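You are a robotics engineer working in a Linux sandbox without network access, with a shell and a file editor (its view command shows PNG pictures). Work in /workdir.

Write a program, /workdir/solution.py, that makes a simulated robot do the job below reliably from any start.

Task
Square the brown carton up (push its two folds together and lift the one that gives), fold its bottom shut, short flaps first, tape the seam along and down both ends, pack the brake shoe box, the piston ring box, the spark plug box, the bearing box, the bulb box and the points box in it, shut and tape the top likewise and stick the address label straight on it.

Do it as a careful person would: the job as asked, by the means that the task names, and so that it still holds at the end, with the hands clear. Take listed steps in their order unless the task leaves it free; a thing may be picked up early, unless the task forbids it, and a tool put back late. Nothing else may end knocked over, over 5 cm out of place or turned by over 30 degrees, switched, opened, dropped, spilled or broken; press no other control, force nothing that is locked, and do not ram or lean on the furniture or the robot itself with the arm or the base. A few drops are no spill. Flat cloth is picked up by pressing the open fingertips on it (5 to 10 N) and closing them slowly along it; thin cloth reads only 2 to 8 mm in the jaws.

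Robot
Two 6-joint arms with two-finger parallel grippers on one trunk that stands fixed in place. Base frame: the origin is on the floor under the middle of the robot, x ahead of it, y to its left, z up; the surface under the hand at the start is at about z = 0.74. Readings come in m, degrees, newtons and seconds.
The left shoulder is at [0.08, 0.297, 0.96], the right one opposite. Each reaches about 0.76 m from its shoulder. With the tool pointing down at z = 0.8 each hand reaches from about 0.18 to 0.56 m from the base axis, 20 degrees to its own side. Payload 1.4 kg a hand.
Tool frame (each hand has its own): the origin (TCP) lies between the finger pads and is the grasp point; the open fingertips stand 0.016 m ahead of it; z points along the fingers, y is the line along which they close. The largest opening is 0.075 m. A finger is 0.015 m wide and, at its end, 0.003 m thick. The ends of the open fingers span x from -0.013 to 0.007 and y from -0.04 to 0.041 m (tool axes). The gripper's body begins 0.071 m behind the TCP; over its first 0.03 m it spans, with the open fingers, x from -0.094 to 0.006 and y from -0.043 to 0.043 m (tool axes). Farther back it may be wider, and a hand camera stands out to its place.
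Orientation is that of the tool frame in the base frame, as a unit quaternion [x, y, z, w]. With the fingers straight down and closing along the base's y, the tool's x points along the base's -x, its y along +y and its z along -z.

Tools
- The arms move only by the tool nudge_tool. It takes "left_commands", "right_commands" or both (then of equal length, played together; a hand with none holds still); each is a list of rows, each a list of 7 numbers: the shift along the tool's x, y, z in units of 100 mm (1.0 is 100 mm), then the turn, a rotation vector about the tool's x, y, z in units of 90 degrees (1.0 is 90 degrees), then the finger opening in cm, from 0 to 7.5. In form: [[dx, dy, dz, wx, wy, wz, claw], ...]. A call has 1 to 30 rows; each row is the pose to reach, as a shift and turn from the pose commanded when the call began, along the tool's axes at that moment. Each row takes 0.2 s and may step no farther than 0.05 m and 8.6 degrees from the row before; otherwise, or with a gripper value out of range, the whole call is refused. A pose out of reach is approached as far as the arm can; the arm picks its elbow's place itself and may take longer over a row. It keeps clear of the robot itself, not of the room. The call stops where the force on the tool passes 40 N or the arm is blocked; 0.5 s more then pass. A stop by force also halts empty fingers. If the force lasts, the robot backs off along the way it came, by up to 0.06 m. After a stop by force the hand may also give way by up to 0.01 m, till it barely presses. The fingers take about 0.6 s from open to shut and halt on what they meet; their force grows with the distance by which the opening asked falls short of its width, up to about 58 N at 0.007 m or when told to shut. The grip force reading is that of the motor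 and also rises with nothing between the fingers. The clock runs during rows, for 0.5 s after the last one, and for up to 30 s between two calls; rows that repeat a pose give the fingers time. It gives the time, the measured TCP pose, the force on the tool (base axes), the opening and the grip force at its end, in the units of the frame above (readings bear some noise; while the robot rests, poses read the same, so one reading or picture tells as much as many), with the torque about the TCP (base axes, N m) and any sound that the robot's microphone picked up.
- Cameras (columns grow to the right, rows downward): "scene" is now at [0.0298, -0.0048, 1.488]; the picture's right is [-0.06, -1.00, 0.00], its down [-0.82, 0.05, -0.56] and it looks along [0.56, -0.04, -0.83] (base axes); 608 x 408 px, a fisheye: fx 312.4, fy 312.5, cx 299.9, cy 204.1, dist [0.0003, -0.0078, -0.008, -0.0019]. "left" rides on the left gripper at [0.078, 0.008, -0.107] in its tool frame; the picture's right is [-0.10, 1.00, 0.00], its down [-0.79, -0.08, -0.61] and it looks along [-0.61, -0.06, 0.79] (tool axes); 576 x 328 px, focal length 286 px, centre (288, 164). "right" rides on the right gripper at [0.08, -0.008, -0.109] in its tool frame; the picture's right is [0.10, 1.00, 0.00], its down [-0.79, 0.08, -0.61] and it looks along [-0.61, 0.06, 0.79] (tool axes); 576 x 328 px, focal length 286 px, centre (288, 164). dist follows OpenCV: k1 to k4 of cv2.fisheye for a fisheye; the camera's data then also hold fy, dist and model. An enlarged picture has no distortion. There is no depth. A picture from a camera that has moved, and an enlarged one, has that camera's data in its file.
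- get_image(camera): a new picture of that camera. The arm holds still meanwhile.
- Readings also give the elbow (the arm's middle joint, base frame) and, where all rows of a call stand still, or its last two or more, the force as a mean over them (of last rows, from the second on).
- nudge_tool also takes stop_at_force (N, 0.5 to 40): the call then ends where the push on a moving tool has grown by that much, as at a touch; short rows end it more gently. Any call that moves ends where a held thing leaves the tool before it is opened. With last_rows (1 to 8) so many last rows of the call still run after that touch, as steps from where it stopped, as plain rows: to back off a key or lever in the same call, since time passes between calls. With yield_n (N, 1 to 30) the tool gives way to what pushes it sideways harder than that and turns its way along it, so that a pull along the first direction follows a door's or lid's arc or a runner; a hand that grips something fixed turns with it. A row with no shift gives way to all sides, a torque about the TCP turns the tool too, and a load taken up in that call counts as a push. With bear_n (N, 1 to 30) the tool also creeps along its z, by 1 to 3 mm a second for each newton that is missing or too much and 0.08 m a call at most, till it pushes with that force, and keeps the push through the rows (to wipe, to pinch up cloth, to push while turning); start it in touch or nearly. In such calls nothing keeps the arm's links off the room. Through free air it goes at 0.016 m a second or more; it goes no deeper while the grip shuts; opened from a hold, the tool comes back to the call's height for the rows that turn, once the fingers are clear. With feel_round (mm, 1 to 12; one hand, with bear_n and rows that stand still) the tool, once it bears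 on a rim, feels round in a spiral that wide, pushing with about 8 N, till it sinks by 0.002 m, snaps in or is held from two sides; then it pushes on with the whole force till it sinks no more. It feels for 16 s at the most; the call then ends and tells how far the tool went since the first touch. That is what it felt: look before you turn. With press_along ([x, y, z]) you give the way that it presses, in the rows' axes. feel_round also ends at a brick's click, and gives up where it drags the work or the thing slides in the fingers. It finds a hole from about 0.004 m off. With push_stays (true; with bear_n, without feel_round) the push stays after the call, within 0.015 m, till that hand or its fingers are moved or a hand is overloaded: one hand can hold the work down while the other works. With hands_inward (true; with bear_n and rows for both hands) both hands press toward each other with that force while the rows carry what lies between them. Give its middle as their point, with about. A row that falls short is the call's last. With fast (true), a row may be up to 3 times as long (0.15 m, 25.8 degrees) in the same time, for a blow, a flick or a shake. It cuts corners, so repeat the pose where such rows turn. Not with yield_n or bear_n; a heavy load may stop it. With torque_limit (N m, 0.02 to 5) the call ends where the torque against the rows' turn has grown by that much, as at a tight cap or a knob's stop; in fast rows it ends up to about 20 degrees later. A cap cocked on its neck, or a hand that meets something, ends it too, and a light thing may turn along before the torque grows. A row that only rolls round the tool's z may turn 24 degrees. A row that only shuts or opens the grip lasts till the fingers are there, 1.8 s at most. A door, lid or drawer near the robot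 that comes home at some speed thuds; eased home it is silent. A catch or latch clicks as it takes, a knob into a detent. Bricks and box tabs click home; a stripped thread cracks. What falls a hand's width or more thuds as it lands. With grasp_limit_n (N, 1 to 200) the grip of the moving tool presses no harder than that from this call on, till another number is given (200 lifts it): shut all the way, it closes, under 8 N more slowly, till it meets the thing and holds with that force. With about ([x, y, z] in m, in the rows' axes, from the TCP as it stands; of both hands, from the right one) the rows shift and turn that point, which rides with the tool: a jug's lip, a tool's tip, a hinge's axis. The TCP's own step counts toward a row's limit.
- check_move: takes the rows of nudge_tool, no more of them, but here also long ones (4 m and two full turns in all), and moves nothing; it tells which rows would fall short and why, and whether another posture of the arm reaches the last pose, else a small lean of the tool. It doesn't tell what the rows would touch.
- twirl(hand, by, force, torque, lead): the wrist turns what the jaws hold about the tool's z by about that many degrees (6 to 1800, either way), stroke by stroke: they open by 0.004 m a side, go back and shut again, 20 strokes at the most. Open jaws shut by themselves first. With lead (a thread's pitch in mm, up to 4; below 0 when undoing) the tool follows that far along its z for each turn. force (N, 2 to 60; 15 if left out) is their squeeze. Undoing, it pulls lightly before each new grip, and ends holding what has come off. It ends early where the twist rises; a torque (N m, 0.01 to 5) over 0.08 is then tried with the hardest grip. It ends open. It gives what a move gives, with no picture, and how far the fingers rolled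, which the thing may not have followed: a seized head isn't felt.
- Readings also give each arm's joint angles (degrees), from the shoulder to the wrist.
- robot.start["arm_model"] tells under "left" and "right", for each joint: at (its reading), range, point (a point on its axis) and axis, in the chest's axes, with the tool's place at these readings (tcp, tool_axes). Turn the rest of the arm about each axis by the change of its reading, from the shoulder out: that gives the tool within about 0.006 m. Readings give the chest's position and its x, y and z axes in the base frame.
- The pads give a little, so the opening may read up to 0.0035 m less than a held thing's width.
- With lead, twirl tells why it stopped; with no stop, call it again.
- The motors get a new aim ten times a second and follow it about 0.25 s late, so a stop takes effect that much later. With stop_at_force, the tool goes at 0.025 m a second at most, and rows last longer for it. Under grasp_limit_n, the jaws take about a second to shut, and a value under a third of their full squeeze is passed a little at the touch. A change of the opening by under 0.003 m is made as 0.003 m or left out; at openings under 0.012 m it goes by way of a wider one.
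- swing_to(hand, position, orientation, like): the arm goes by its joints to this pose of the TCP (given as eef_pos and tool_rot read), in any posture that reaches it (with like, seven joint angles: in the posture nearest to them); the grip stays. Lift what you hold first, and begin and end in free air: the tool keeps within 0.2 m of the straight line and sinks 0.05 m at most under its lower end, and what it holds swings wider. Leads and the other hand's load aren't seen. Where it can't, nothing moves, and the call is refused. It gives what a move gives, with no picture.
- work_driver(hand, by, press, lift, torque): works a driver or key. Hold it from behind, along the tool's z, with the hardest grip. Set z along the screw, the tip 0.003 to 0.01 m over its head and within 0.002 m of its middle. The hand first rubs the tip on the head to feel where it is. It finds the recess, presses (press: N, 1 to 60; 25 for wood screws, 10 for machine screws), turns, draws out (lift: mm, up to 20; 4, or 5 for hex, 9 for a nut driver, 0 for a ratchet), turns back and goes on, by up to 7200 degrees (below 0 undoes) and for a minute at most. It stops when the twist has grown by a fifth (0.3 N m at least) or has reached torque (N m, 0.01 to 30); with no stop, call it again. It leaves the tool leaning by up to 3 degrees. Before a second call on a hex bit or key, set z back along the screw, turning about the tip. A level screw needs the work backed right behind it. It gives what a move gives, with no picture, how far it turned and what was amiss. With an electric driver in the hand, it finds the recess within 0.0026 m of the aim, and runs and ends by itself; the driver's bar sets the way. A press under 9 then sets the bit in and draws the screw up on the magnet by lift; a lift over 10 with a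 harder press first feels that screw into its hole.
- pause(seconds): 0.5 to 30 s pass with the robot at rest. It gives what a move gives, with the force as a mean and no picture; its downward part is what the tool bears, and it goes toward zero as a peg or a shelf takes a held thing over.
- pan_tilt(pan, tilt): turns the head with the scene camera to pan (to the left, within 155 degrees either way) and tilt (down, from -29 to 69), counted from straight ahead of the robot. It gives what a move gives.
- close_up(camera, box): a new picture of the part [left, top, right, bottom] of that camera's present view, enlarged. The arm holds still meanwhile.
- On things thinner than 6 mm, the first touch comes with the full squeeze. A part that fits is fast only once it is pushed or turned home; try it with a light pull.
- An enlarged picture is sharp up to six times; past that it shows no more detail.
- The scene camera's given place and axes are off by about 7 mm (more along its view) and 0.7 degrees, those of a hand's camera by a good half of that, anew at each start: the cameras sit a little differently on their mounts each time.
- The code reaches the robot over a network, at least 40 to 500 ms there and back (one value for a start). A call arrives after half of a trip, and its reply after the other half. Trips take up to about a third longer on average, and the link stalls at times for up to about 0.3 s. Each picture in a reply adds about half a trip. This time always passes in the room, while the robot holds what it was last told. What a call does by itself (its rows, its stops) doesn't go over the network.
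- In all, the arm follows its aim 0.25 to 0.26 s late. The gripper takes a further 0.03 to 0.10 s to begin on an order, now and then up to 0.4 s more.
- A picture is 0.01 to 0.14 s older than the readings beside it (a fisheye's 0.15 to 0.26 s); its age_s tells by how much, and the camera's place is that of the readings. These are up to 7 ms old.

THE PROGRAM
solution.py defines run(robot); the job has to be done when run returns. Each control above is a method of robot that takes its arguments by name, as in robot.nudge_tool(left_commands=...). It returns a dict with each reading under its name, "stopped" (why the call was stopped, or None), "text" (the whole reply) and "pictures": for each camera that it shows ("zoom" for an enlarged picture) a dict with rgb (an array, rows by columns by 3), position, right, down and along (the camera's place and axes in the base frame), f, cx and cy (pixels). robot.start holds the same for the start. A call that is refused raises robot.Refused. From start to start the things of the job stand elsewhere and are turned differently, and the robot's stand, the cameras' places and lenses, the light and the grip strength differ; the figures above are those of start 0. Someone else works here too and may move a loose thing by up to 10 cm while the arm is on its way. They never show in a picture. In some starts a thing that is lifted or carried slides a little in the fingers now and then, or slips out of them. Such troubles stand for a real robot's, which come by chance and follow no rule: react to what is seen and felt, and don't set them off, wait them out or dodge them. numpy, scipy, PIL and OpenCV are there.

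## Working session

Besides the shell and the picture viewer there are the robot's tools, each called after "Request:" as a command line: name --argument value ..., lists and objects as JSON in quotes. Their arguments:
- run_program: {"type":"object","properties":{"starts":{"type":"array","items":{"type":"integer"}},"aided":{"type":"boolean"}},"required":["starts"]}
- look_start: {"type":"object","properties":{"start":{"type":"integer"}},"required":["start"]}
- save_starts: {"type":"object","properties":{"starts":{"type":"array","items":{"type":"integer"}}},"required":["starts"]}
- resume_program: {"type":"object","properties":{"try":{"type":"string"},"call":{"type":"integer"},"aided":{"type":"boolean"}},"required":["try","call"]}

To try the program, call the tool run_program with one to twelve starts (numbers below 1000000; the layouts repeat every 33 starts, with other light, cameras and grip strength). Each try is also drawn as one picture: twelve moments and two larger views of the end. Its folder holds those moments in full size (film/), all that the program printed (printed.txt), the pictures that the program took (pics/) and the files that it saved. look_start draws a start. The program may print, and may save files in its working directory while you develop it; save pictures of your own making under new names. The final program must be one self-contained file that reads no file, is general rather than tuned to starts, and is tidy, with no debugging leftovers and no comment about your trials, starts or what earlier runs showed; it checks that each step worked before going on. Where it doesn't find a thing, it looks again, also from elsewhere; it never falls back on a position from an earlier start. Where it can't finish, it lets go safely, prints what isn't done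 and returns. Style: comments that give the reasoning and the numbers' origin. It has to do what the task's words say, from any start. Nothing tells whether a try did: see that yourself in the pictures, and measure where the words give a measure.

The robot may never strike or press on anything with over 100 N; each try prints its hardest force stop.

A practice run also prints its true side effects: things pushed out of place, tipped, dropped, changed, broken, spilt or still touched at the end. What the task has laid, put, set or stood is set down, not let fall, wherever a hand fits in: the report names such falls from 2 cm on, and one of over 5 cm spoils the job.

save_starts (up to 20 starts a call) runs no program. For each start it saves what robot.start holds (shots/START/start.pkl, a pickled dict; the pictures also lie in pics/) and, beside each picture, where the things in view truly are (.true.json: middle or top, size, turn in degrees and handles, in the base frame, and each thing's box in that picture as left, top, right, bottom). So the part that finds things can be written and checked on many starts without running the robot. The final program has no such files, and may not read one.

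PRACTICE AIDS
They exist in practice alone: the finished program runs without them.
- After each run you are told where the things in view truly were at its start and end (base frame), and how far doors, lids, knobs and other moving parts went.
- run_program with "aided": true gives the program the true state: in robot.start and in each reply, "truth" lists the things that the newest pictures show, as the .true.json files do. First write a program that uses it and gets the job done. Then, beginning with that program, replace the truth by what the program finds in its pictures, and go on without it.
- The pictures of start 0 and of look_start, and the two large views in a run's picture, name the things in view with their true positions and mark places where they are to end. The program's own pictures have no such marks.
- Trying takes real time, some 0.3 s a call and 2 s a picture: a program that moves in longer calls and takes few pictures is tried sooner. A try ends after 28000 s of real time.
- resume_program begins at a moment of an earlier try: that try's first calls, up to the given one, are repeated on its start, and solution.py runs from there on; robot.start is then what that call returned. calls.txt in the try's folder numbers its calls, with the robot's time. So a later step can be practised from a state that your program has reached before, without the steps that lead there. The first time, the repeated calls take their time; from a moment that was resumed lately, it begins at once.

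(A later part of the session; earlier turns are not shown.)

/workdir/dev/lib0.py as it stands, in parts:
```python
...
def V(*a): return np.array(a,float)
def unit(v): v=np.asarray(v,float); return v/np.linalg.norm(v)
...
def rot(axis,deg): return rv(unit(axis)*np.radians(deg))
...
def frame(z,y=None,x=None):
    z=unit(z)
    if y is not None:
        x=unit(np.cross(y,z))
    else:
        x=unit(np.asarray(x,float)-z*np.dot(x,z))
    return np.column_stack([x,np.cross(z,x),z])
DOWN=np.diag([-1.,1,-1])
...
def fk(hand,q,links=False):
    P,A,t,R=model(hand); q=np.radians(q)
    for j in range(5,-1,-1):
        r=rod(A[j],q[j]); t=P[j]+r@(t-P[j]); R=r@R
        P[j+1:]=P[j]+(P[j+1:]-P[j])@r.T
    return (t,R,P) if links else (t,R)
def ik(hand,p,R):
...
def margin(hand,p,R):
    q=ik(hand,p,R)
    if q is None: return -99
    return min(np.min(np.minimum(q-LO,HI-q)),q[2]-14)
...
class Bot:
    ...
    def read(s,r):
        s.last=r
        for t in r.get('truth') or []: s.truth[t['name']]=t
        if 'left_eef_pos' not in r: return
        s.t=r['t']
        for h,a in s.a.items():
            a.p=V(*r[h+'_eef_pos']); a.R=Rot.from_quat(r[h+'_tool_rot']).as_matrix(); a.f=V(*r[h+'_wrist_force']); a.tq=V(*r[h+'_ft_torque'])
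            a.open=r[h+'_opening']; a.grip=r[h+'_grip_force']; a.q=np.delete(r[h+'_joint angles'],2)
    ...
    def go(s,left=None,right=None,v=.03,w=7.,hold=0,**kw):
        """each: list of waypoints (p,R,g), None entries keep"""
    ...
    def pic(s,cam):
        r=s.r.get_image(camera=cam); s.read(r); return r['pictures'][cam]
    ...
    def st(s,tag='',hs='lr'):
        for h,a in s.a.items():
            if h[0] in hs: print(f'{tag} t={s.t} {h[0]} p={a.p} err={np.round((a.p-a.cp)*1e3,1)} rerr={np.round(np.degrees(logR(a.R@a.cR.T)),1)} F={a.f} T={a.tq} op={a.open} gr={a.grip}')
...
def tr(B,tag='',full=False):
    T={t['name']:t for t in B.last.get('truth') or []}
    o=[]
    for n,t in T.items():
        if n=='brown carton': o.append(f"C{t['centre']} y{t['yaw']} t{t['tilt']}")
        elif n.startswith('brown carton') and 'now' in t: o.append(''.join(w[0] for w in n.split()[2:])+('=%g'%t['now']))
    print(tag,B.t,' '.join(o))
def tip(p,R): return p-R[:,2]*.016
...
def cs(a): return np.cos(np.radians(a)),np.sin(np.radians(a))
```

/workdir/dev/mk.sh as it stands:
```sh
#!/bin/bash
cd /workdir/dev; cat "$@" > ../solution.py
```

```bash
cd /workdir/dev; cat >> lib0.py <<'E'
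def hull(h,p,R,o=0.):
    S=[]
    for z,xb,t in ((.016,-.006,.003),(.004,-.015,.004),(-.008,-.025,.006),(-.02,-.035,.01),(-.033,-.048,.014),(-.045,-.07,.019),(-.056,-.094,.023)):
        for x in np.linspace(xb,.006,3):
            for sg in (1,-1): S+=[(x,sg*(o/2+t),z,0),(x,sg*o/2,z,0)]
    for x in (-.094,-.044,.006):
        for y in (-.043,0,.043): S+=[(x,y,-.066,0),(x,y,-.095,0)]
    S+=[(-.044,0,z,.03) for z in (-.11,-.135)]+[(.086,0,-.122,.018),(.05,0,-.124,.007),(.02,0,-.124,.007)]
    S=np.array(S); S[:,:3]=p+S[:,:3]@R.T
    q=ik(h,p,R)
    if q is not None:
        _,_,P=fk(h,q,True); W=P[4]; e=unit(W-P[3]); n=unit(np.cross(Z,P[1]-P[0])); b=np.cross(n,e)
        A=[(*W,.035),(*(W-b*.05),.035),(*P[3],.047)]
        A+=[(*(P[3]+(P[2]-P[3])*t),.042) for t in (.25,.5,.75,1)]
        S=np.vstack([S,A])
    return S
def boxdist(S,box):
    c,R,hs=box; d=np.abs((S[:,:3]-c)@R)-hs
    return np.linalg.norm(np.maximum(d,0),axis=1)+np.minimum(d.max(1),0)-S[:,3]
def panels(C,R0,top,short=(0,0),long=(0,0),low=.74):
    """standing carton: C centre (xy), top = z of long flap hinges; short=(left,right), long=(near,far) fold angles"""
    C=V(C[0],C[1],0); o={}
    for nm,d,half,off,a,dz in (('left',Y,.074,.111,short[0],-.004),('right',-Y,.074,.111,short[1],-.004),('near',-X,.11,.076,long[0],0),('far',X,.11,.076,long[1],0)):
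        d=R0@d; e=np.cross(Z,d); u=Z*cs(a)[0]-d*cs(a)[1]
        o[nm+' wall']=(C+d*off+Z*(top+low)/2,np.column_stack([d,e,Z]),V(.002,half,(top-low)/2+dz))
        o[nm]=(C+d*off+Z*(top+dz)+u*.0375,np.column_stack([np.cross(e,u),e,u]),V(.002,half,.0375))
    return o
def clear(h,p,R,obs,o=0.,skip=0):
    S=hull(h,p,R,o)[skip:]; return min((round(float(boxdist(S,b).min())*1e3),n) for n,b in obs.items())
def cf2(B):
    l=V(*B.truth['brown carton left wall']['centre']); r=V(*B.truth['brown carton right wall']['centre'])
    ay=unit((l-r)*[1,1,0]); ax=np.cross(ay,Z); C=(l+r)/2; top=C[2]+.051; C[2]=0
    return C,np.column_stack([ax,ay,Z]),ax,ay,top
E
cat > e6.py <<'E'
H=(('left',1),('right',-1))
def sf_pose(C,R0,top,s,a,r=.055,ro=-60):
    g=np.interp(a,[0,60,100,140],[60,40,15,5])
    R=R0@rot(Y,-12)@rot(X,-s*g)@DOWN@rot(Z,s*ro)
    d=R0[:,1]*s; u=Z*cs(a)[0]-d*cs(a)[1]; n=Z*cs(a)[1]+d*cs(a)[0]
    return tip(C+d*.111+Z*(top-.004)+u*r+n*.004,R),R,0
def run(robot):
    B=Bot(robot); C,R0,ax,ay,top=cf2(B); tr(B)
    def arc(A,**k): B.go(**{h:[sf_pose(C,R0,top,s,a) for a in A] for h,s in H},**k)
    arc([-30]); B.pic('scene')
    for amax,hold in ((45,0),(90,0),(95,25),(120,0),(150,0),(160,25)):
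        arc(np.linspace(-10,amax,10),v=.02,hold=hold); tr(B,amax); B.st()
        if amax==160: B.pic('scene')
        arc(np.linspace(amax,-10,10),v=.02); tr(B,'back')
    B.read(robot.pause(seconds=10)); tr(B,'10s')
    B.pic('scene')
E
python3 - <<'E'
exec(open('lib0.py').read());exec(open('e6.py').read())
C=V(.387,.05,0);R0=np.eye(3);top=.917
for ro in (-90,-60,0,60,90):
  print(ro,[(a,[int(margin(h,*sf_pose(C,R0,top,s,a,ro=ro)[:2])) for h,s in H],clear('left',*sf_pose(C,R0,top,1,a,ro=ro)[:2],panels(C,R0,top,(a,a)),skip=12)) for a in (-30,0,45,90,135,160)])
E
```

```text
-90 [(-30, [27, 18], (3, 'left')), (0, [27, 10], (9, 'left')), (45, [24, 2], (13, 'left')), (90, [11, -4], (7, 'left')), (135, [6, -7], (-2, 'left')), (160, [9, -6], (-2, 'left'))]
-60 [(-30, [27, 29], (2, 'left')), (0, [27, 31], (9, 'left')), (45, [43, 32], (13, 'left')), (90, [41, 26], (8, 'left')), (135, [36, 23], (-2, 'left')), (160, [39, 25], (-15, 'near'))]
0 [(-30, [26, 30], (3, 'left')), (0, [27, 32], (10, 'left')), (45, [44, 51], (13, 'left')), (90, [42, 42], (3, 'far')), (135, [42, 36], (-1, 'far')), (160, [44, 39], (-7, 'near'))]
60 [(-30, [27, 32], (-2, 'left')), (0, [27, 34], (5, 'left')), (45, [45, 54], (13, 'left')), (90, [43, 41], (10, 'left')), (135, [42, 35], (4, 'left')), (160, [45, 38], (-2, 'left'))]
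90 [(-30, [17, 33], (0, 'left')), (0, [27, 35], (5, 'left')), (45, [47, 56], (13, 'left')), (90, [44, 43], (10, 'left')), (135, [43, 37], (4, 'left')), (160, [47, 40], (-1, 'left'))]
```

```bash
cd /workdir/dev; sed -i 's/ro=-60/ro=75/' e6.py; ./mk.sh lib0.py e6.py; tail -3 ../runs/013_start6/calls.txt
```

```text
43 81.5 s nudge_tool
44 83.2 s nudge_tool
45 83.4 s get_image
```

Request:
resume_program --try "013_start6" --call 45 --aided true

```text
start 6: the program ran to its end; ended at 140 s after 19 calls; force stops 0; side effects: pk carton left bottom is still touched; pk carton right bottom is still touched; picture: runs/014_start6/film.png
truly, at the start (base frame, m): brown carton middle [0.428, 0.005, 0.742], turned -90.0 degrees; brake shoe box middle [0.633, 0.356, 0.758], turned 139.0 degrees; brown carton inside top [0.383, 0.005, 0.818], turned -90.0 degrees; piston ring box middle [0.319, 0.185, 0.749], turned -45.0 degrees; spark plug box middle [0.647, 0.238, 0.753], turned -120.0 degrees; bearing box middle [0.596, -0.023, 0.751], turned -162.0 degrees; bulb box middle [0.289, 0.289, 0.759], turned -14.0 degrees; points box middle [0.382, 0.402, 0.752], turned -140.0 degrees; address label middle [0.543, -0.475, 0.815], turned -90.0 degrees; brown carton back bottom flap middle [0.339, -0.145, 0.751], turned to 0.0 degrees (shut 90.0, open 0.0); brown carton front bottom flap middle [0.339, 0.005, 0.742], turned to 0.0 degrees (shut 90.0, open 0.0); brown carton left bottom flap middle [0.343, 0.04, 0.748], turned to 0.0 degrees (shut 90.0, open 0.0); brown carton left wall middle [0.428, 0.04, 0.748], turned to 2.0 degrees (shut 90.0, open 0.0); brown carton back wall middle [0.428, -0.145, 0.751], turned to 178.0 degrees (shut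 90.0, open 0.0); brown carton left top flap middle [0.513, 0.04, 0.748], turned to 0.0 degrees (shut 90.0, open 0.0); brown carton front top flap middle [0.517, 0.005, 0.742], turned to 0.0 degrees (shut 90.0, open 0.0)
truly, at the end (base frame, m): brown carton middle [0.315, 0.055, 0.866], turned -90.0 degrees; brake shoe box middle [0.633, 0.356, 0.758], turned 139.0 degrees; brown carton inside top [0.392, 0.054, 0.911], turned -90.0 degrees; piston ring box middle [0.318, 0.215, 0.749], turned -48.0 degrees; spark plug box middle [0.647, 0.238, 0.753], turned -120.0 degrees; bearing box middle [0.596, -0.023, 0.751], turned -162.0 degrees; bulb box middle [0.289, 0.289, 0.759], turned -14.0 degrees; points box middle [0.382, 0.402, 0.752], turned -140.0 degrees; brown carton left bottom flap middle [0.39, 0.125, 0.917], turned to 84.7 degrees (shut 90.0, open 0.0); brown carton right bottom flap middle [0.393, -0.024, 0.922], turned to 76.3 degrees (shut 90.0, open 0.0); brown carton left wall middle [0.392, 0.163, 0.866], turned to 87.4 degrees (shut 90.0, open 0.0); brown carton right wall middle [0.391, -0.061, 0.866], turned to 87.4 degrees (shut 90.0, open 0.0); brown carton front bottom flap middle [0.315, 0.055, 0.955], turned to 0.6 degrees (shut 90.0, open 0.0); brown carton back bottom flap middle [0.468, 0.048, 0.955], turned to -0.1 degrees (shut 90.0, open 0.0); brown carton back wall middle [0.468, 0.048, 0.866], turned to 92.6 degrees (shut 90.0, open 0.0); brown carton left top flap middle [0.392, 0.162, 0.782], turned to 1.2 degrees (shut 90.0, open 0.0)
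truly, parts that move: brown carton back bottom flap turns from 90 (shut) to 0 (open) degrees: 0 at the start, -0.1 to 0 on the way, -0.1 at the end; brown carton front bottom flap turns from 90 (shut) to 0 (open) degrees: 0 at the start, 0 to 0.7 on the way, 0.6 at the end; brown carton left bottom flap turns from 90 (shut) to 0 (open) degrees: 0 at the start, 0 to 84.8 on the way, 84.7 at the end; brown carton left wall turns from 90 (shut) to 0 (open) degrees: 2 at the start, 2 to 90.1 on the way, 87.4 at the end; brown carton back wall turns from 90 (shut) to 0 (open) degrees: 178 at the start, 90 to 178 on the way, 92.6 at the end; brown carton left top flap turns from 90 (shut) to 0 (open) degrees: 0 at the start, 0 to 1.2 on the way, 1.2 at the end; brown carton front top flap turns from 90 (shut) to 0 (open) degrees: 0 at the start, 0 to 0 on the way, 0 at the end; brown carton right wall turns from 90 (shut) to 0 (open) degrees: 89.8 at the start, 87.4 to 90.1 on the way, 87.4 at the end
 0.011 m and 4.0 degrees)', 'right hand out of reach, approached as far as the arm can: row 15 (row 15: the arm would meet the other arm; short by 0.009 m and 3.0 degrees)', 'stopped in row 15 (left hand): the arm was blocked (hand on something outside); the commanded pose is now the measured one']
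150 119.4 C[0.314, 0.054, 0.866] y-90.0 t90 lbf=76.5 rbf=74.5 lw=88 rw=88 fbf=0.7 bbf=-0.1 bw=92
 t=119.4 l p=[0.3851 0.1213 0.9417] err=[0. 0. 0.] rerr=[0. 0. 0.] F=[ 2.3 -0.9  3.4] T=[ 0.   -0.01  0.04] op=0.0 gr=45.8
 t=119.4 r p=[ 0.3869 -0.0168  0.9425] err=[0. 0. 0.] rerr=[0. 0. 0.] F=[2.5 1.8 3.1] T=[-0.1   0.04 -0.04] op=0.0 gr=46.7
  NOTE 120.7 ['left hand out of reach, approached as far as the arm can: row 3 (row 3: the arm would meet the other arm; short by 0.008 m and 2.0 degrees)', 'right hand out of reach, approached as far as the arm can: row 3 (row 3: the arm would meet the other arm; short by 0.009 m and 3.0 degrees)', 'stopped in row 3 (left hand): the arm was blocked (hand on the other arm); the commanded pose is now the measured one']
back 120.7 C[0.315, 0.054, 0.866] y-90.0 t90 lbf=83.6 rbf=76.7 lw=87.8 rw=87.8 fbf=0.7 bbf=-0.1 bw=92.2
  NOTE 124.4 ['left hand out of reach, approached as far as the arm can: row 15 (row 15: the arm would meet the other arm; short by 0.008 m and 5.0 degrees)', 'right hand out of reach, approached as far as the arm can: row 15 (row 15: the arm would meet the other arm; short by 0.004 m and 3.0 degrees)']
160 127.8 C[0.315, 0.055, 0.866] y-90.0 t90 lbf=84.8 rbf=76.4 lw=87.4 rw=87.4 fbf=0.6 bbf=-0.1 bw=92.6
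 t=127.8 l p=[0.384  0.123  0.9348] err=[  0.2 -17.3  56.5] rerr=[-14.2  -0.6  -1.5] F=[-2.2  7.2  2.2] T=[-0.63  0.01 -0.12] op=0.0 gr=45.6
 t=127.8 r p=[ 0.3854 -0.019   0.9394] err=[ 0.8 20.3 61.1] rerr=[13.  -0.7  2.2] F=[-4.  -9.6  2. ] T=[ 0.77 -0.06  0.21] op=0.0 gr=45.6
  NOTE 129.0 ['left hand out of reach, approached as far as the arm can: row 2 (row 2: the arm would meet the other arm; short by 0.011 m and 0.0 degrees)', 'right hand out of reach, approached as far as the arm can: row 2 (row 2: the arm would meet the other arm; short by 0.01 m and 0.0 degrees)', 'stopped in row 2 (left hand): the arm was blocked (hand on the other arm); the commanded pose is now the measured one']
back 129.0 C[0.315, 0.055, 0.866] y-90.0 t90 lbf=84.7 rbf=76.3 lw=87.4 rw=87.4 fbf=0.6 bbf=-0.1 bw=92.6 ltf=1.2
10s 139.7 C[0.315, 0.055, 0.866] y-90.0 t90 lbf=84.7 rbf=76.3 lw=87.4 rw=87.4 fbf=0.6 bbf=-0.1 bw=92.6 ltf=1.2
```

```bash
cd /workdir; grep -v "^ t=" runs/014_start6/printed.txt | cut -c1-150 | head -12; cd dev; python3 - <<'E'
s=open('e6.py').read()
s=s.replace("ro=75","ro=0").replace("[60,40,15,5]","[60,40,20,14]").replace("rot(Y,-12)","rot(Y,-5)").replace("C+d*.111+","C+d*.111-R0[:,0]*.028+")
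s=s.replace("((45,0),(90,0),(95,25),(120,0),(150,0),(160,25))","((100,0),(100,25),(125,0),(150,0),(160,25))")
open('e6.py','w').write(s)
exec(open('lib0.py').read());exec(s)
C=V(.387,.05,0);R0=np.eye(3);top=.917
print([(a,[int(margin(h,*sf_pose(C,R0,top,s,a)[:2])) for h,s in H],clear('left',*sf_pose(C,R0,top,1,a)[:2],panels(C,R0,top,(a,a)),skip=12)) for a in (-30,0,45,90,135,160)])
E
./mk.sh lib0.py e6.py
```

```text
 83.4 C[0.311, 0.05, 0.866] y-90.0 t90 lw=89.8 rw=89.8 rbf=-0 lbf=1.4 ltf=1.2 rtf=-0 bw=90.2
45 91.2 C[0.311, 0.051, 0.866] y-90.0 t90 lbf=28.2 rbf=27.4 lw=89.6 rw=89.6 bbf=-0.1 fbf=0.7 bw=90.4
back 93.8 C[0.311, 0.052, 0.866] y-90.0 t90 rbf=10.8 lbf=11 lw=88.9 rw=88.9 fbf=0.7 bbf=-0.1 bw=91.1
90 96.6 C[0.313, 0.052, 0.866] y-90.0 t90 lbf=73.4 rbf=70.5 lw=88.8 rw=88.8 fbf=0.7 bbf=-0.1 bw=91.2
back 99.3 C[0.31, 0.052, 0.866] y-90.0 t90 rbf=34.5 lbf=36.2 lw=88.5 rw=88.5 fbf=0.7 bbf=-0.1 bw=91.5
95 108.3 C[0.312, 0.052, 0.866] y-90.0 t90 lbf=74.9 rbf=72.7 lw=88.4 rw=88.4 fbf=0.7 bbf=-0.1 bw=91.6
back 111.7 C[0.311, 0.052, 0.866] y-90.0 t90 rbf=41.5 lbf=42.6 rw=88.4 lw=88.4 fbf=0.7 bbf=-0.1 bw=91.6
  NOTE 114.6 ['stopped in row 11 (left hand): the arm was blocked (hand on something outside); the commanded pose is now the measured one']
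120 114.6 C[0.312, 0.053, 0.866] y-90.0 t90 lbf=74.2 rbf=72.6 lw=88.4 rw=88.4 fbf=0.7 bbf=-0.1 bw=91.6
  NOTE 115.7 ['stopped in row 3 (left hand): the arm was blocked (hand on something outside); the commanded pose is now the measured one']
back 115.7 C[0.313, 0.053, 0.866] y-90.0 t90 lbf=74.9 rbf=72.7 lw=88.3 rw=88.3 fbf=0.7 bbf=-0.1 bw=91.7
  NOTE 119.4 ['left hand out of reach, approached as far as the arm can: row 15 (row 15: the arm would meet the other arm; short by 0.011 m and 4.0 de
[(-30, [20, 29], (4, 'left')), (0, [27, 31], (10, 'left')), (45, [38, 49], (14, 'left')), (90, [38, 40], (11, 'left')), (135, [40, 39], (4, 'left')), (160, [43, 42], (-2, 'left'))]
```

Request:
resume_program --try "013_start6" --call 45 --aided true

```text
start 6: the program ran to its end; ended at 139 s after 17 calls; force stops 0; side effects: none; picture: runs/015_start6/film.png
truly, at the start (base frame, m): brown carton middle [0.428, 0.005, 0.742], turned -90.0 degrees; brake shoe box middle [0.633, 0.356, 0.758], turned 139.0 degrees; brown carton inside top [0.383, 0.005, 0.818], turned -90.0 degrees; piston ring box middle [0.319, 0.185, 0.749], turned -45.0 degrees; spark plug box middle [0.647, 0.238, 0.753], turned -120.0 degrees; bearing box middle [0.596, -0.023, 0.751], turned -162.0 degrees; bulb box middle [0.289, 0.289, 0.759], turned -14.0 degrees; points box middle [0.382, 0.402, 0.752], turned -140.0 degrees; address label middle [0.543, -0.475, 0.815], turned -90.0 degrees; brown carton back bottom flap middle [0.339, -0.145, 0.751], turned to 0.0 degrees (shut 90.0, open 0.0); brown carton front bottom flap middle [0.339, 0.005, 0.742], turned to 0.0 degrees (shut 90.0, open 0.0); brown carton left bottom flap middle [0.343, 0.04, 0.748], turned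 to 0.0 degrees (shut 90.0, open 0.0); brown carton left wall middle [0.428, 0.04, 0.748], turned to 2.0 degrees (shut 90.0, open 0.0); brown carton back wall middle [0.428, -0.145, 0.751], turned to 178.0 degrees (shut 90.0, open 0.0); brown carton left top flap middle [0.513, 0.04, 0.748], turned to 0.0 degrees (shut 90.0, open 0.0); brown carton front top flap middle [0.517, 0.005, 0.742], turned to 0.0 degrees (shut 90.0, open 0.0)
truly, at the end (base frame, m): brown carton middle [0.31, 0.052, 0.866], turned -89.0 degrees; brake shoe box middle [0.633, 0.356, 0.758], turned 139.0 degrees; brown carton inside top [0.387, 0.053, 0.911], turned -89.0 degrees; piston ring box middle [0.318, 0.215, 0.749], turned -48.0 degrees; spark plug box middle [0.647, 0.238, 0.753], turned -120.0 degrees; bearing box middle [0.596, -0.023, 0.751], turned -162.0 degrees; bulb box middle [0.289, 0.289, 0.759], turned -14.0 degrees; points box middle [0.382, 0.402, 0.752], turned -140.0 degrees; address label middle [0.543, -0.475, 0.815], turned -90.0 degrees; brown carton right bottom flap middle [0.389, -0.024, 0.92], turned to 79.5 degrees (shut 90.0, open 0.0); brown carton left bottom flap middle [0.384, 0.124, 0.917], turned to 83.6 degrees (shut 90.0, open 0.0); brown carton right wall middle [0.388, -0.062, 0.866], turned to 87.4 degrees (shut 90.0, open 0.0); brown carton left wall middle [0.386, 0.162, 0.866], turned to 87.4 degrees (shut 90.0, open 0.0); brown carton front bottom flap middle [0.31, 0.052, 0.955], turned to 0.5 degrees (shut 90.0, open 0.0); brown carton back bottom flap middle [0.463, 0.047, 0.955], turned to -0.1 degrees (shut 90.0, open 0.0); brown carton left top flap middle [0.386, 0.161, 0.782], turned to 1.2 degrees (shut 90.0, open 0.0)
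truly, parts that move: brown carton back bottom flap turns from 90 (shut) to 0 (open) degrees: 0 at the start, -0.1 to 0 on the way, -0.1 at the end; brown carton front bottom flap turns from 90 (shut) to 0 (open) degrees: 0 at the start, 0 to 0.7 on the way, 0.5 at the end; brown carton left bottom flap turns from 90 (shut) to 0 (open) degrees: 0 at the start, 0 to 136.7 on the way, 83.6 at the end; brown carton left wall turns from 90 (shut) to 0 (open) degrees: 2 at the start, 2 to 89.8 on the way, 87.4 at the end; brown carton back wall turns from 90 (shut) to 0 (open) degrees: 178 at the start, 90.2 to 178 on the way, 92.6 at the end; brown carton left top flap turns from 90 (shut) to 0 (open) degrees: 0 at the start, 0 to 1.2 on the way, 1.2 at the end; brown carton front top flap turns from 90 (shut) to 0 (open) degrees: 0 at the start, -0.4 to 0 on the way, -0.4 at the end; brown carton right wall turns from 90 (shut) to 0 (open) degrees: 89.8 at the start, 87.4 to 89.8 on the way, 87.4 at the end
2 rtf=-0 bw=90.2
100 89.1 C[0.31, 0.052, 0.866] y-90.0 t90 lbf=88.1 rbf=84.5 lw=89 fbf=0.7 rw=89 bbf=-0.1 bw=91
 t=89.1 l p=[0.364  0.1204 0.9322] err=[6.1 8.4 9.8] rerr=[-0.5 -1.7  0.6] F=[-4.6  4.9  1.4] T=[-0.03  0.   -0.01] op=0.0 gr=46.1
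 t=89.1 r p=[ 0.3606 -0.016   0.9328] err=[ 2.1 -4.8 10.4] rerr=[ 1.8  0.3 -0.2] F=[-0.8 -2.9  3.5] T=[0.05 0.07 0.06] op=0.0 gr=46.1
back 91.8 C[0.31, 0.052, 0.866] y-90.0 t90 rbf=42.4 lbf=44.3 lw=88.5 rw=88.5 fbf=0.7 bbf=-0.1 ltf=1.2
100 100.2 C[0.309, 0.052, 0.866] y-90.0 t90 lbf=88.6 rbf=83 fbf=0.7 lw=88.3 rw=88.3 bbf=-0.1 bw=91.7
 t=100.2 l p=[0.3602 0.1142 0.9319] err=[2.3 2.2 9.5] rerr=[-2.1 -0.8 -0. ] F=[-3.2  1.8  2.6] T=[-0.06 -0.01 -0.07] op=0.0 gr=45.8
 t=100.2 r p=[ 0.36   -0.012   0.9346] err=[ 1.5 -0.8 12.2] rerr=[2.3 0.2 0. ] F=[-3.1 -3.1  2. ] T=[0.01 0.01 0.02] op=0.0 gr=45.5
back 102.9 C[0.309, 0.053, 0.866] y-90.0 t90 rbf=47.5 lbf=51.4 lw=88.3 rw=88.3 fbf=0.7 bbf=-0.1 ltf=1.2
125 106.0 C[0.31, 0.053, 0.866] y-90.0 t90 lbf=107.8 rbf=102.7 lw=88.1 rw=88.1 fbf=0.7 bbf=-0.1 bw=91.9
 t=106.0 l p=[0.3611 0.1167 0.9149] err=[ 3.2 -1.8 14.9] rerr=[-2.2 -0.7  0.1] F=[-0.3  1.1  5. ] T=[-0.03  0.09  0.  ] op=0.0 gr=45.3
 t=106.0 r p=[ 0.3587 -0.0123  0.9155] err=[ 0.2  5.5 15.5] rerr=[3.5 0.1 0.5] F=[-3.1 -3.2  2.8] T=[0.02 0.03 0.02] op=0.0 gr=45.4
back 109.1 C[0.31, 0.053, 0.866] y-90.0 t90 rbf=53.4 lbf=56.8 lw=88 rw=88 fbf=0.7 bbf=-0.1 ltf=1.2
150 112.2 C[0.311, 0.052, 0.866] y-90.0 t90 lbf=127.1 rbf=119.4 lw=87.6 rw=87.6 fbf=0.7 ltf=1.2 bw=92.4
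 t=112.2 l p=[0.3608 0.125  0.8988] err=[ 3.  -9.3 16. ] rerr=[-3.5 -0.8 -0.3] F=[ 0.1 -1.3  4.5] T=[0.01 0.13 0.02] op=0.0 gr=45.6
 t=112.2 r p=[ 0.3609 -0.02    0.9002] err=[ 2.4 13.5 17.4] rerr=[ 4.5 -0.6  0.1] F=[1.  1.9 4.6] T=[ 0.02  0.09 -0.02] op=0.0 gr=45.4
back 115.3 C[0.31, 0.052, 0.866] y-90.0 t90 rbf=61.8 lbf=65.9 lw=87.7 rw=87.7 fbf=0.7 bbf=-0.1 ltf=1.2
160 124.3 C[0.311, 0.052, 0.866] y-89.0 t90 lbf=136.7 rbf=134.1 lw=87.5 rw=87.5 fbf=0.5 ltf=1.2 rtf=-0
 t=124.3 l p=[0.3614 0.1319 0.8932] err=[  3.7 -10.8  15. ] rerr=[-3.5 -0.6 -0.2] F=[-0.7 -3.   4.3] T=[-0.01  0.07  0.06] op=0.0 gr=45.5
 t=124.3 r p=[ 0.3592 -0.0273  0.8887] err=[ 0.6 14.6 10.5] rerr=[3.8 0.3 0. ] F=[2.2 2.9 2.4] T=[ 0.    0.05 -0.02] op=0.0 gr=45.8
back 127.9 C[0.31, 0.052, 0.866] y-89.0 t90 rbf=79.5 lbf=83.6 rw=87.4 lw=87.4 fbf=0.5 bbf=-0.1 ltf=1.2 rtf=-0 bw=92.6
10s 138.6 C[0.31, 0.052, 0.866] y-89.0 t90 rbf=79.5 lbf=83.6 rw=87.4 lw=87.4 fbf=0.5 bbf=-0.1 ltf=1.2 rtf=-0 bw=92.6
```

```bash
cd /workdir/dev; cat > gun0.py <<'E'
def gunR(Hd,lam):
    c,s=cs(lam); u=-c*Z-s*Hd; v=-(c*Hd-s*Z); return np.column_stack([u,v,np.cross(u,v)])
def gripR(tau,flip):
    c,s=cs(tau); return frame([s,0,-c],y=[0,-1 if flip else 1,0])
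def tool_from_roller(P,G,tau,flip,L=.20):
    return P+G@V(-L,.034,0),G@gripR(tau,flip)
E
python3 - <<'E'
exec(open('lib0.py').read());exec(open('gun0.py').read())
def score(h,C,a,tau,flip,top):
    Hd=V(*cs(a),0); m=99
    for s,dz,lams in ((-.125,-.05,(-30,-15,0,10)),(-.115,.012,(-30,-15,0,10)),(.115,.012,(10,30,50)),(.125,-.05,(50,65)),(.13,-.05,(30,))):
        m=min(m,max(margin(h,*tool_from_roller(C+Hd*s+Z*(top+dz),gunR(Hd,l),tau,flip)) for l in lams))
    return m
A=list(range(0,360,30))
print(' '*28,A)
for h in ('right','left'):
 for flip in (0,1):
  for tau in (-30,0,30,55):
    for C in (V(.42,0,0),):
      print(h,flip,'%3d'%tau,C[:2],' '.join('%4d'%min(score(h,C,a,tau,flip,t) for t in (.92,.845)) for a in A))
E
```

```text
                             [0, 30, 60, 90, 120, 150, 180, 210, 240, 270, 300, 330]
right 0 -30 [0.42 0.  ]  -99  -99  -99  -54  -34  -41  -71  -99  -99  -99  -99  -99
right 0   0 [0.42 0.  ]  -99  -99  -99  -32  -32  -32  -32  -99  -99  -99  -99  -99
right 0  30 [0.42 0.  ]  -99  -99  -99  -99  -56  -41  -14  -99  -99  -99  -99  -99
right 0  55 [0.42 0.  ]  -99  -99  -99  -99  -99  -59  -99  -99  -99  -99  -99  -99
right 1 -30 [0.42 0.  ]  -99  -99  -99  -48  -32  -37  -83  -99  -99  -99  -99  -99
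right 1   0 [0.42 0.  ]  -99  -99  -99  -99   28   10   -5  -99  -99  -99  -99  -99
right 1  30 [0.42 0.  ]  -99  -99  -99  -99  -99   37  -99  -99  -99  -99  -99  -99
right 1  55 [0.42 0.  ]  -99  -99  -99  -99  -99  -99  -99  -99  -99  -99  -99  -99
left 0 -30 [0.42 0.  ]  -61  -43  -33  -57  -99  -99  -99  -99  -99  -99  -99  -99
left 0   0 [0.42 0.  ]  -38  -32  -32  -32  -99  -99  -99  -99  -99  -99  -99  -99
left 0  30 [0.42 0.  ]  -99  -47  -49  -25  -99  -99  -99  -99  -99  -99  -99  -99
left 0  55 [0.42 0.  ]  -99  -99  -52  -99  -99  -99  -99  -99  -99  -99  -99  -99
left 1 -30 [0.42 0.  ]  -99  -38  -29  -60  -99  -99  -99  -99  -99  -99  -99  -99
left 1   0 [0.42 0.  ]  -99   26   17    0  -99  -99  -99  -99  -99  -99  -99  -99
left 1  30 [0.42 0.  ]  -99  -99   31  -99  -99  -99  -99  -99  -99  -99  -99  -99
left 1  55 [0.42 0.  ]  -99  -99  -99  -99  -99  -99  -99  -99  -99  -99  -99  -99
```

```bash
cd /workdir/dev; python3 - <<'E'
exec(open('lib0.py').read());exec(open('gun0.py').read())
np.set_printoptions(precision=0)
def score(h,C,a,tau,flip,top,L=.195):
    Hd=V(*cs(a),0); m=[]
    for s,dz,lams in ((-.125,-.045,(0,12)),(-.115,.012,(0,15,30)),(.115,.012,(30,50,65)),(.125,-.045,(50,65)),(.13,-.045,(30,))):
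        m.append(max(margin(h,*tool_from_roller(C+Hd*s+Z*(top+dz),gunR(Hd,l),tau,flip,L)) for l in lams))
    return m
for C in (V(.3,-.1,0),V(.3,0,0),V(.38,-.1,0),V(.38,0,0),V(.38,.1,0),V(.46,-.05,0),V(.46,.05,0),V(.46,.12,0)):
  for h,flip in (('right',0),('left',0)):
    r=[(min(min(score(h,C,a,tau,flip,t)) for t in (.92,.845)),a,tau) for a in range(0,360,10) for tau in range(-20,70,10)]
    m,a,tau=max(r); print(h,flip,list(C[:2]*100//1),int(m),a,tau,np.array(score(h,C,a,tau,flip,.92)),np.array(score(h,C,a,tau,flip,.845)))
E
```

```text
right 0 [np.float64(30.0), np.float64(-10.0)] -10 190 20 [ 18.  17.  -3. -11.  -0.] [18. 17. 13.  1. 10.]
left 0 [np.float64(30.0), np.float64(-10.0)] -4 90 30 [11. 13.  9.  4.  0.] [13. 13.  5. -4.  0.]
right 0 [np.float64(30.0), np.float64(0.0)] 6 210 20 [ 6. 16. 10. 11. 15.] [18. 17. 15.  8. 15.]
left 0 [np.float64(30.0), np.float64(0.0)] 0 110 30 [-1. 25.  7.  6. 15.] [19. 25. 24. 10. 24.]
right 0 [np.float64(38.0), np.float64(-10.0)] 7 190 20 [ 9. 16. 10. 11. 15.] [18. 17. 15.  7. 15.]
left 0 [np.float64(38.0), np.float64(-10.0)] -12 90 30 [ -0.   2.   6.   3. -12.] [ -0.   2.   2.  -4. -12.]
right 0 [np.float64(38.0), np.float64(0.0)] -3 190 40 [13. 13.  2. -1. -4.] [13. 13. -2. -4. -4.]
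left 0 [np.float64(38.0), np.float64(0.0)] -4 110 10 [ 9. 10.  8.  4.  2.] [ 9. 10.  3. -5.  2.]
right 0 [np.float64(38.0), np.float64(10.0)] -14 200 10 [-11.  -4.   9.   3. -15.] [-11.  -4.   4.  -2. -15.]
left 0 [np.float64(38.0), np.float64(10.0)] 0 130 40 [-1. 27.  7. -1. 15.] [20. 35. 23.  9. 25.]
right 0 [np.float64(46.0), np.float64(-5.0)] -3 180 30 [11. 12.  9.  2. -2.] [11. 12.  3. -3. -2.]
left 0 [np.float64(46.0), np.float64(-5.0)] -15 100 20 [ -9.  -3.   7.   7. -16.] [ -9.  -3.   7.  -4. -16.]
right 0 [np.float64(46.0), np.float64(5.0)] -17 180 20 [-12.  -5.   6.   6. -18.] [-12.  -5.   6.  -5. -18.]
left 0 [np.float64(46.0), np.float64(5.0)] -6 120 10 [ 3.  6.  6.  3. -6.] [ 3.  6.  3.  1. -6.]
right 0 [np.float64(46.0), np.float64(12.0)] -27 170 20 [-27. -17.   2.   2. -27.] [-27. -17.   2.   2. -27.]
left 0 [np.float64(46.0), np.float64(12.0)] -3 130 10 [ 9.  9. 12.  6.  8.] [ 9.  9.  9. -4.  8.]
```

```bash
cd /workdir/dev; python3 - <<'E'
exec(open('lib0.py').read());exec(open('gun0.py').read())
np.set_printoptions(precision=0)
def score(h,C,a,tau,flip,top,L=.195):
    Hd=V(*cs(a),0); m=[]
    for s,dz,lams in ((-.125,-.045,(0,)),(-.115,.012,(0,)),(.115,.012,(30,50)),(.125,-.045,(50,)),(.13,-.045,(30,))):
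        m.append(max(margin(h,*tool_from_roller(C+Hd*s+Z*(top+dz),gunR(Hd,l),tau,flip,L)) for l in lams))
    return m
A=range(90,171,10);print(' '*16,list(A))
for tau in (-15,0,15):
  print('tau',tau)
  for C in (V(.28,-.1,0),V(.28,0,0),V(.38,-.1,0),V(.38,0,0),V(.38,.1,0),V(.48,-.1,0),V(.48,0,0),V(.48,.1,0)):
    print('%5.2f %5.2f    '%tuple(C[:2]),' '.join('%4d'%min(min(score('right',C,a,tau,1,t)) for t in (.92,.845)) for a in A))
E
```

```text
                 [90, 100, 110, 120, 130, 140, 150, 160, 170]
tau -15
 0.28 -0.10      -44  -21  -24  -29  -29  -30  -37  -57  -46
 0.28  0.00      -66  -35  -22  -19  -17  -16  -15  -23  -35
 0.38 -0.10      -21  -18  -17  -15  -15  -24  -37  -70 -133
 0.38  0.00      -24  -17  -13  -10   -8   -6  -14  -24  -37
 0.38  0.10      -99  -99   -8   -4   -1    1    1   -6  -14
 0.48 -0.10      -11   -8   -5   -2   -9  -17  -28  -41  -62
 0.48  0.00      -10   -6   -2    0    3   -2  -10  -18  -28
 0.48  0.10      -99  -99    2    5    9   11    4   -3  -10
tau 0
 0.28 -0.10       -3   -1    0    3   10    7    2   -2  -11
 0.28  0.00        2    1    2    6   12   18   12    6    1
 0.38 -0.10        3    8   14   18   11    5    0   -7  -14
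 0.38  0.00      -99   13   18   24   24   16   10    4    0
 0.38  0.10      -99  -99  -99   28   29   30   22   15    8
 0.48 -0.10       22   27   28   20   13    7    2   -1   -8
 0.48  0.00      -99   23   29   31   26   18   11    5    1
 0.48  0.10      -99  -99  -99   32   38   32   23   16  -99
tau 15
 0.28 -0.10      -99    4    8   10   13   16   19   12    5
 0.28  0.00      -99  -99  -99   12   16   21   26   26   17
 0.38 -0.10      -99   13   17   22   28   25   15    3   -4
 0.38  0.00      -99  -99   16   21   27   34   35   23   10
 0.38  0.10      -99  -99  -99  -99   27   35   43   39   31
 0.48 -0.10      -99   22   28   35   41   31   17  -99  -99
 0.48  0.00      -99  -99   21   32   40   43   35  -99  -99
 0.48  0.10      -99  -99  -99  -99   37   46   23  -99  -99
```

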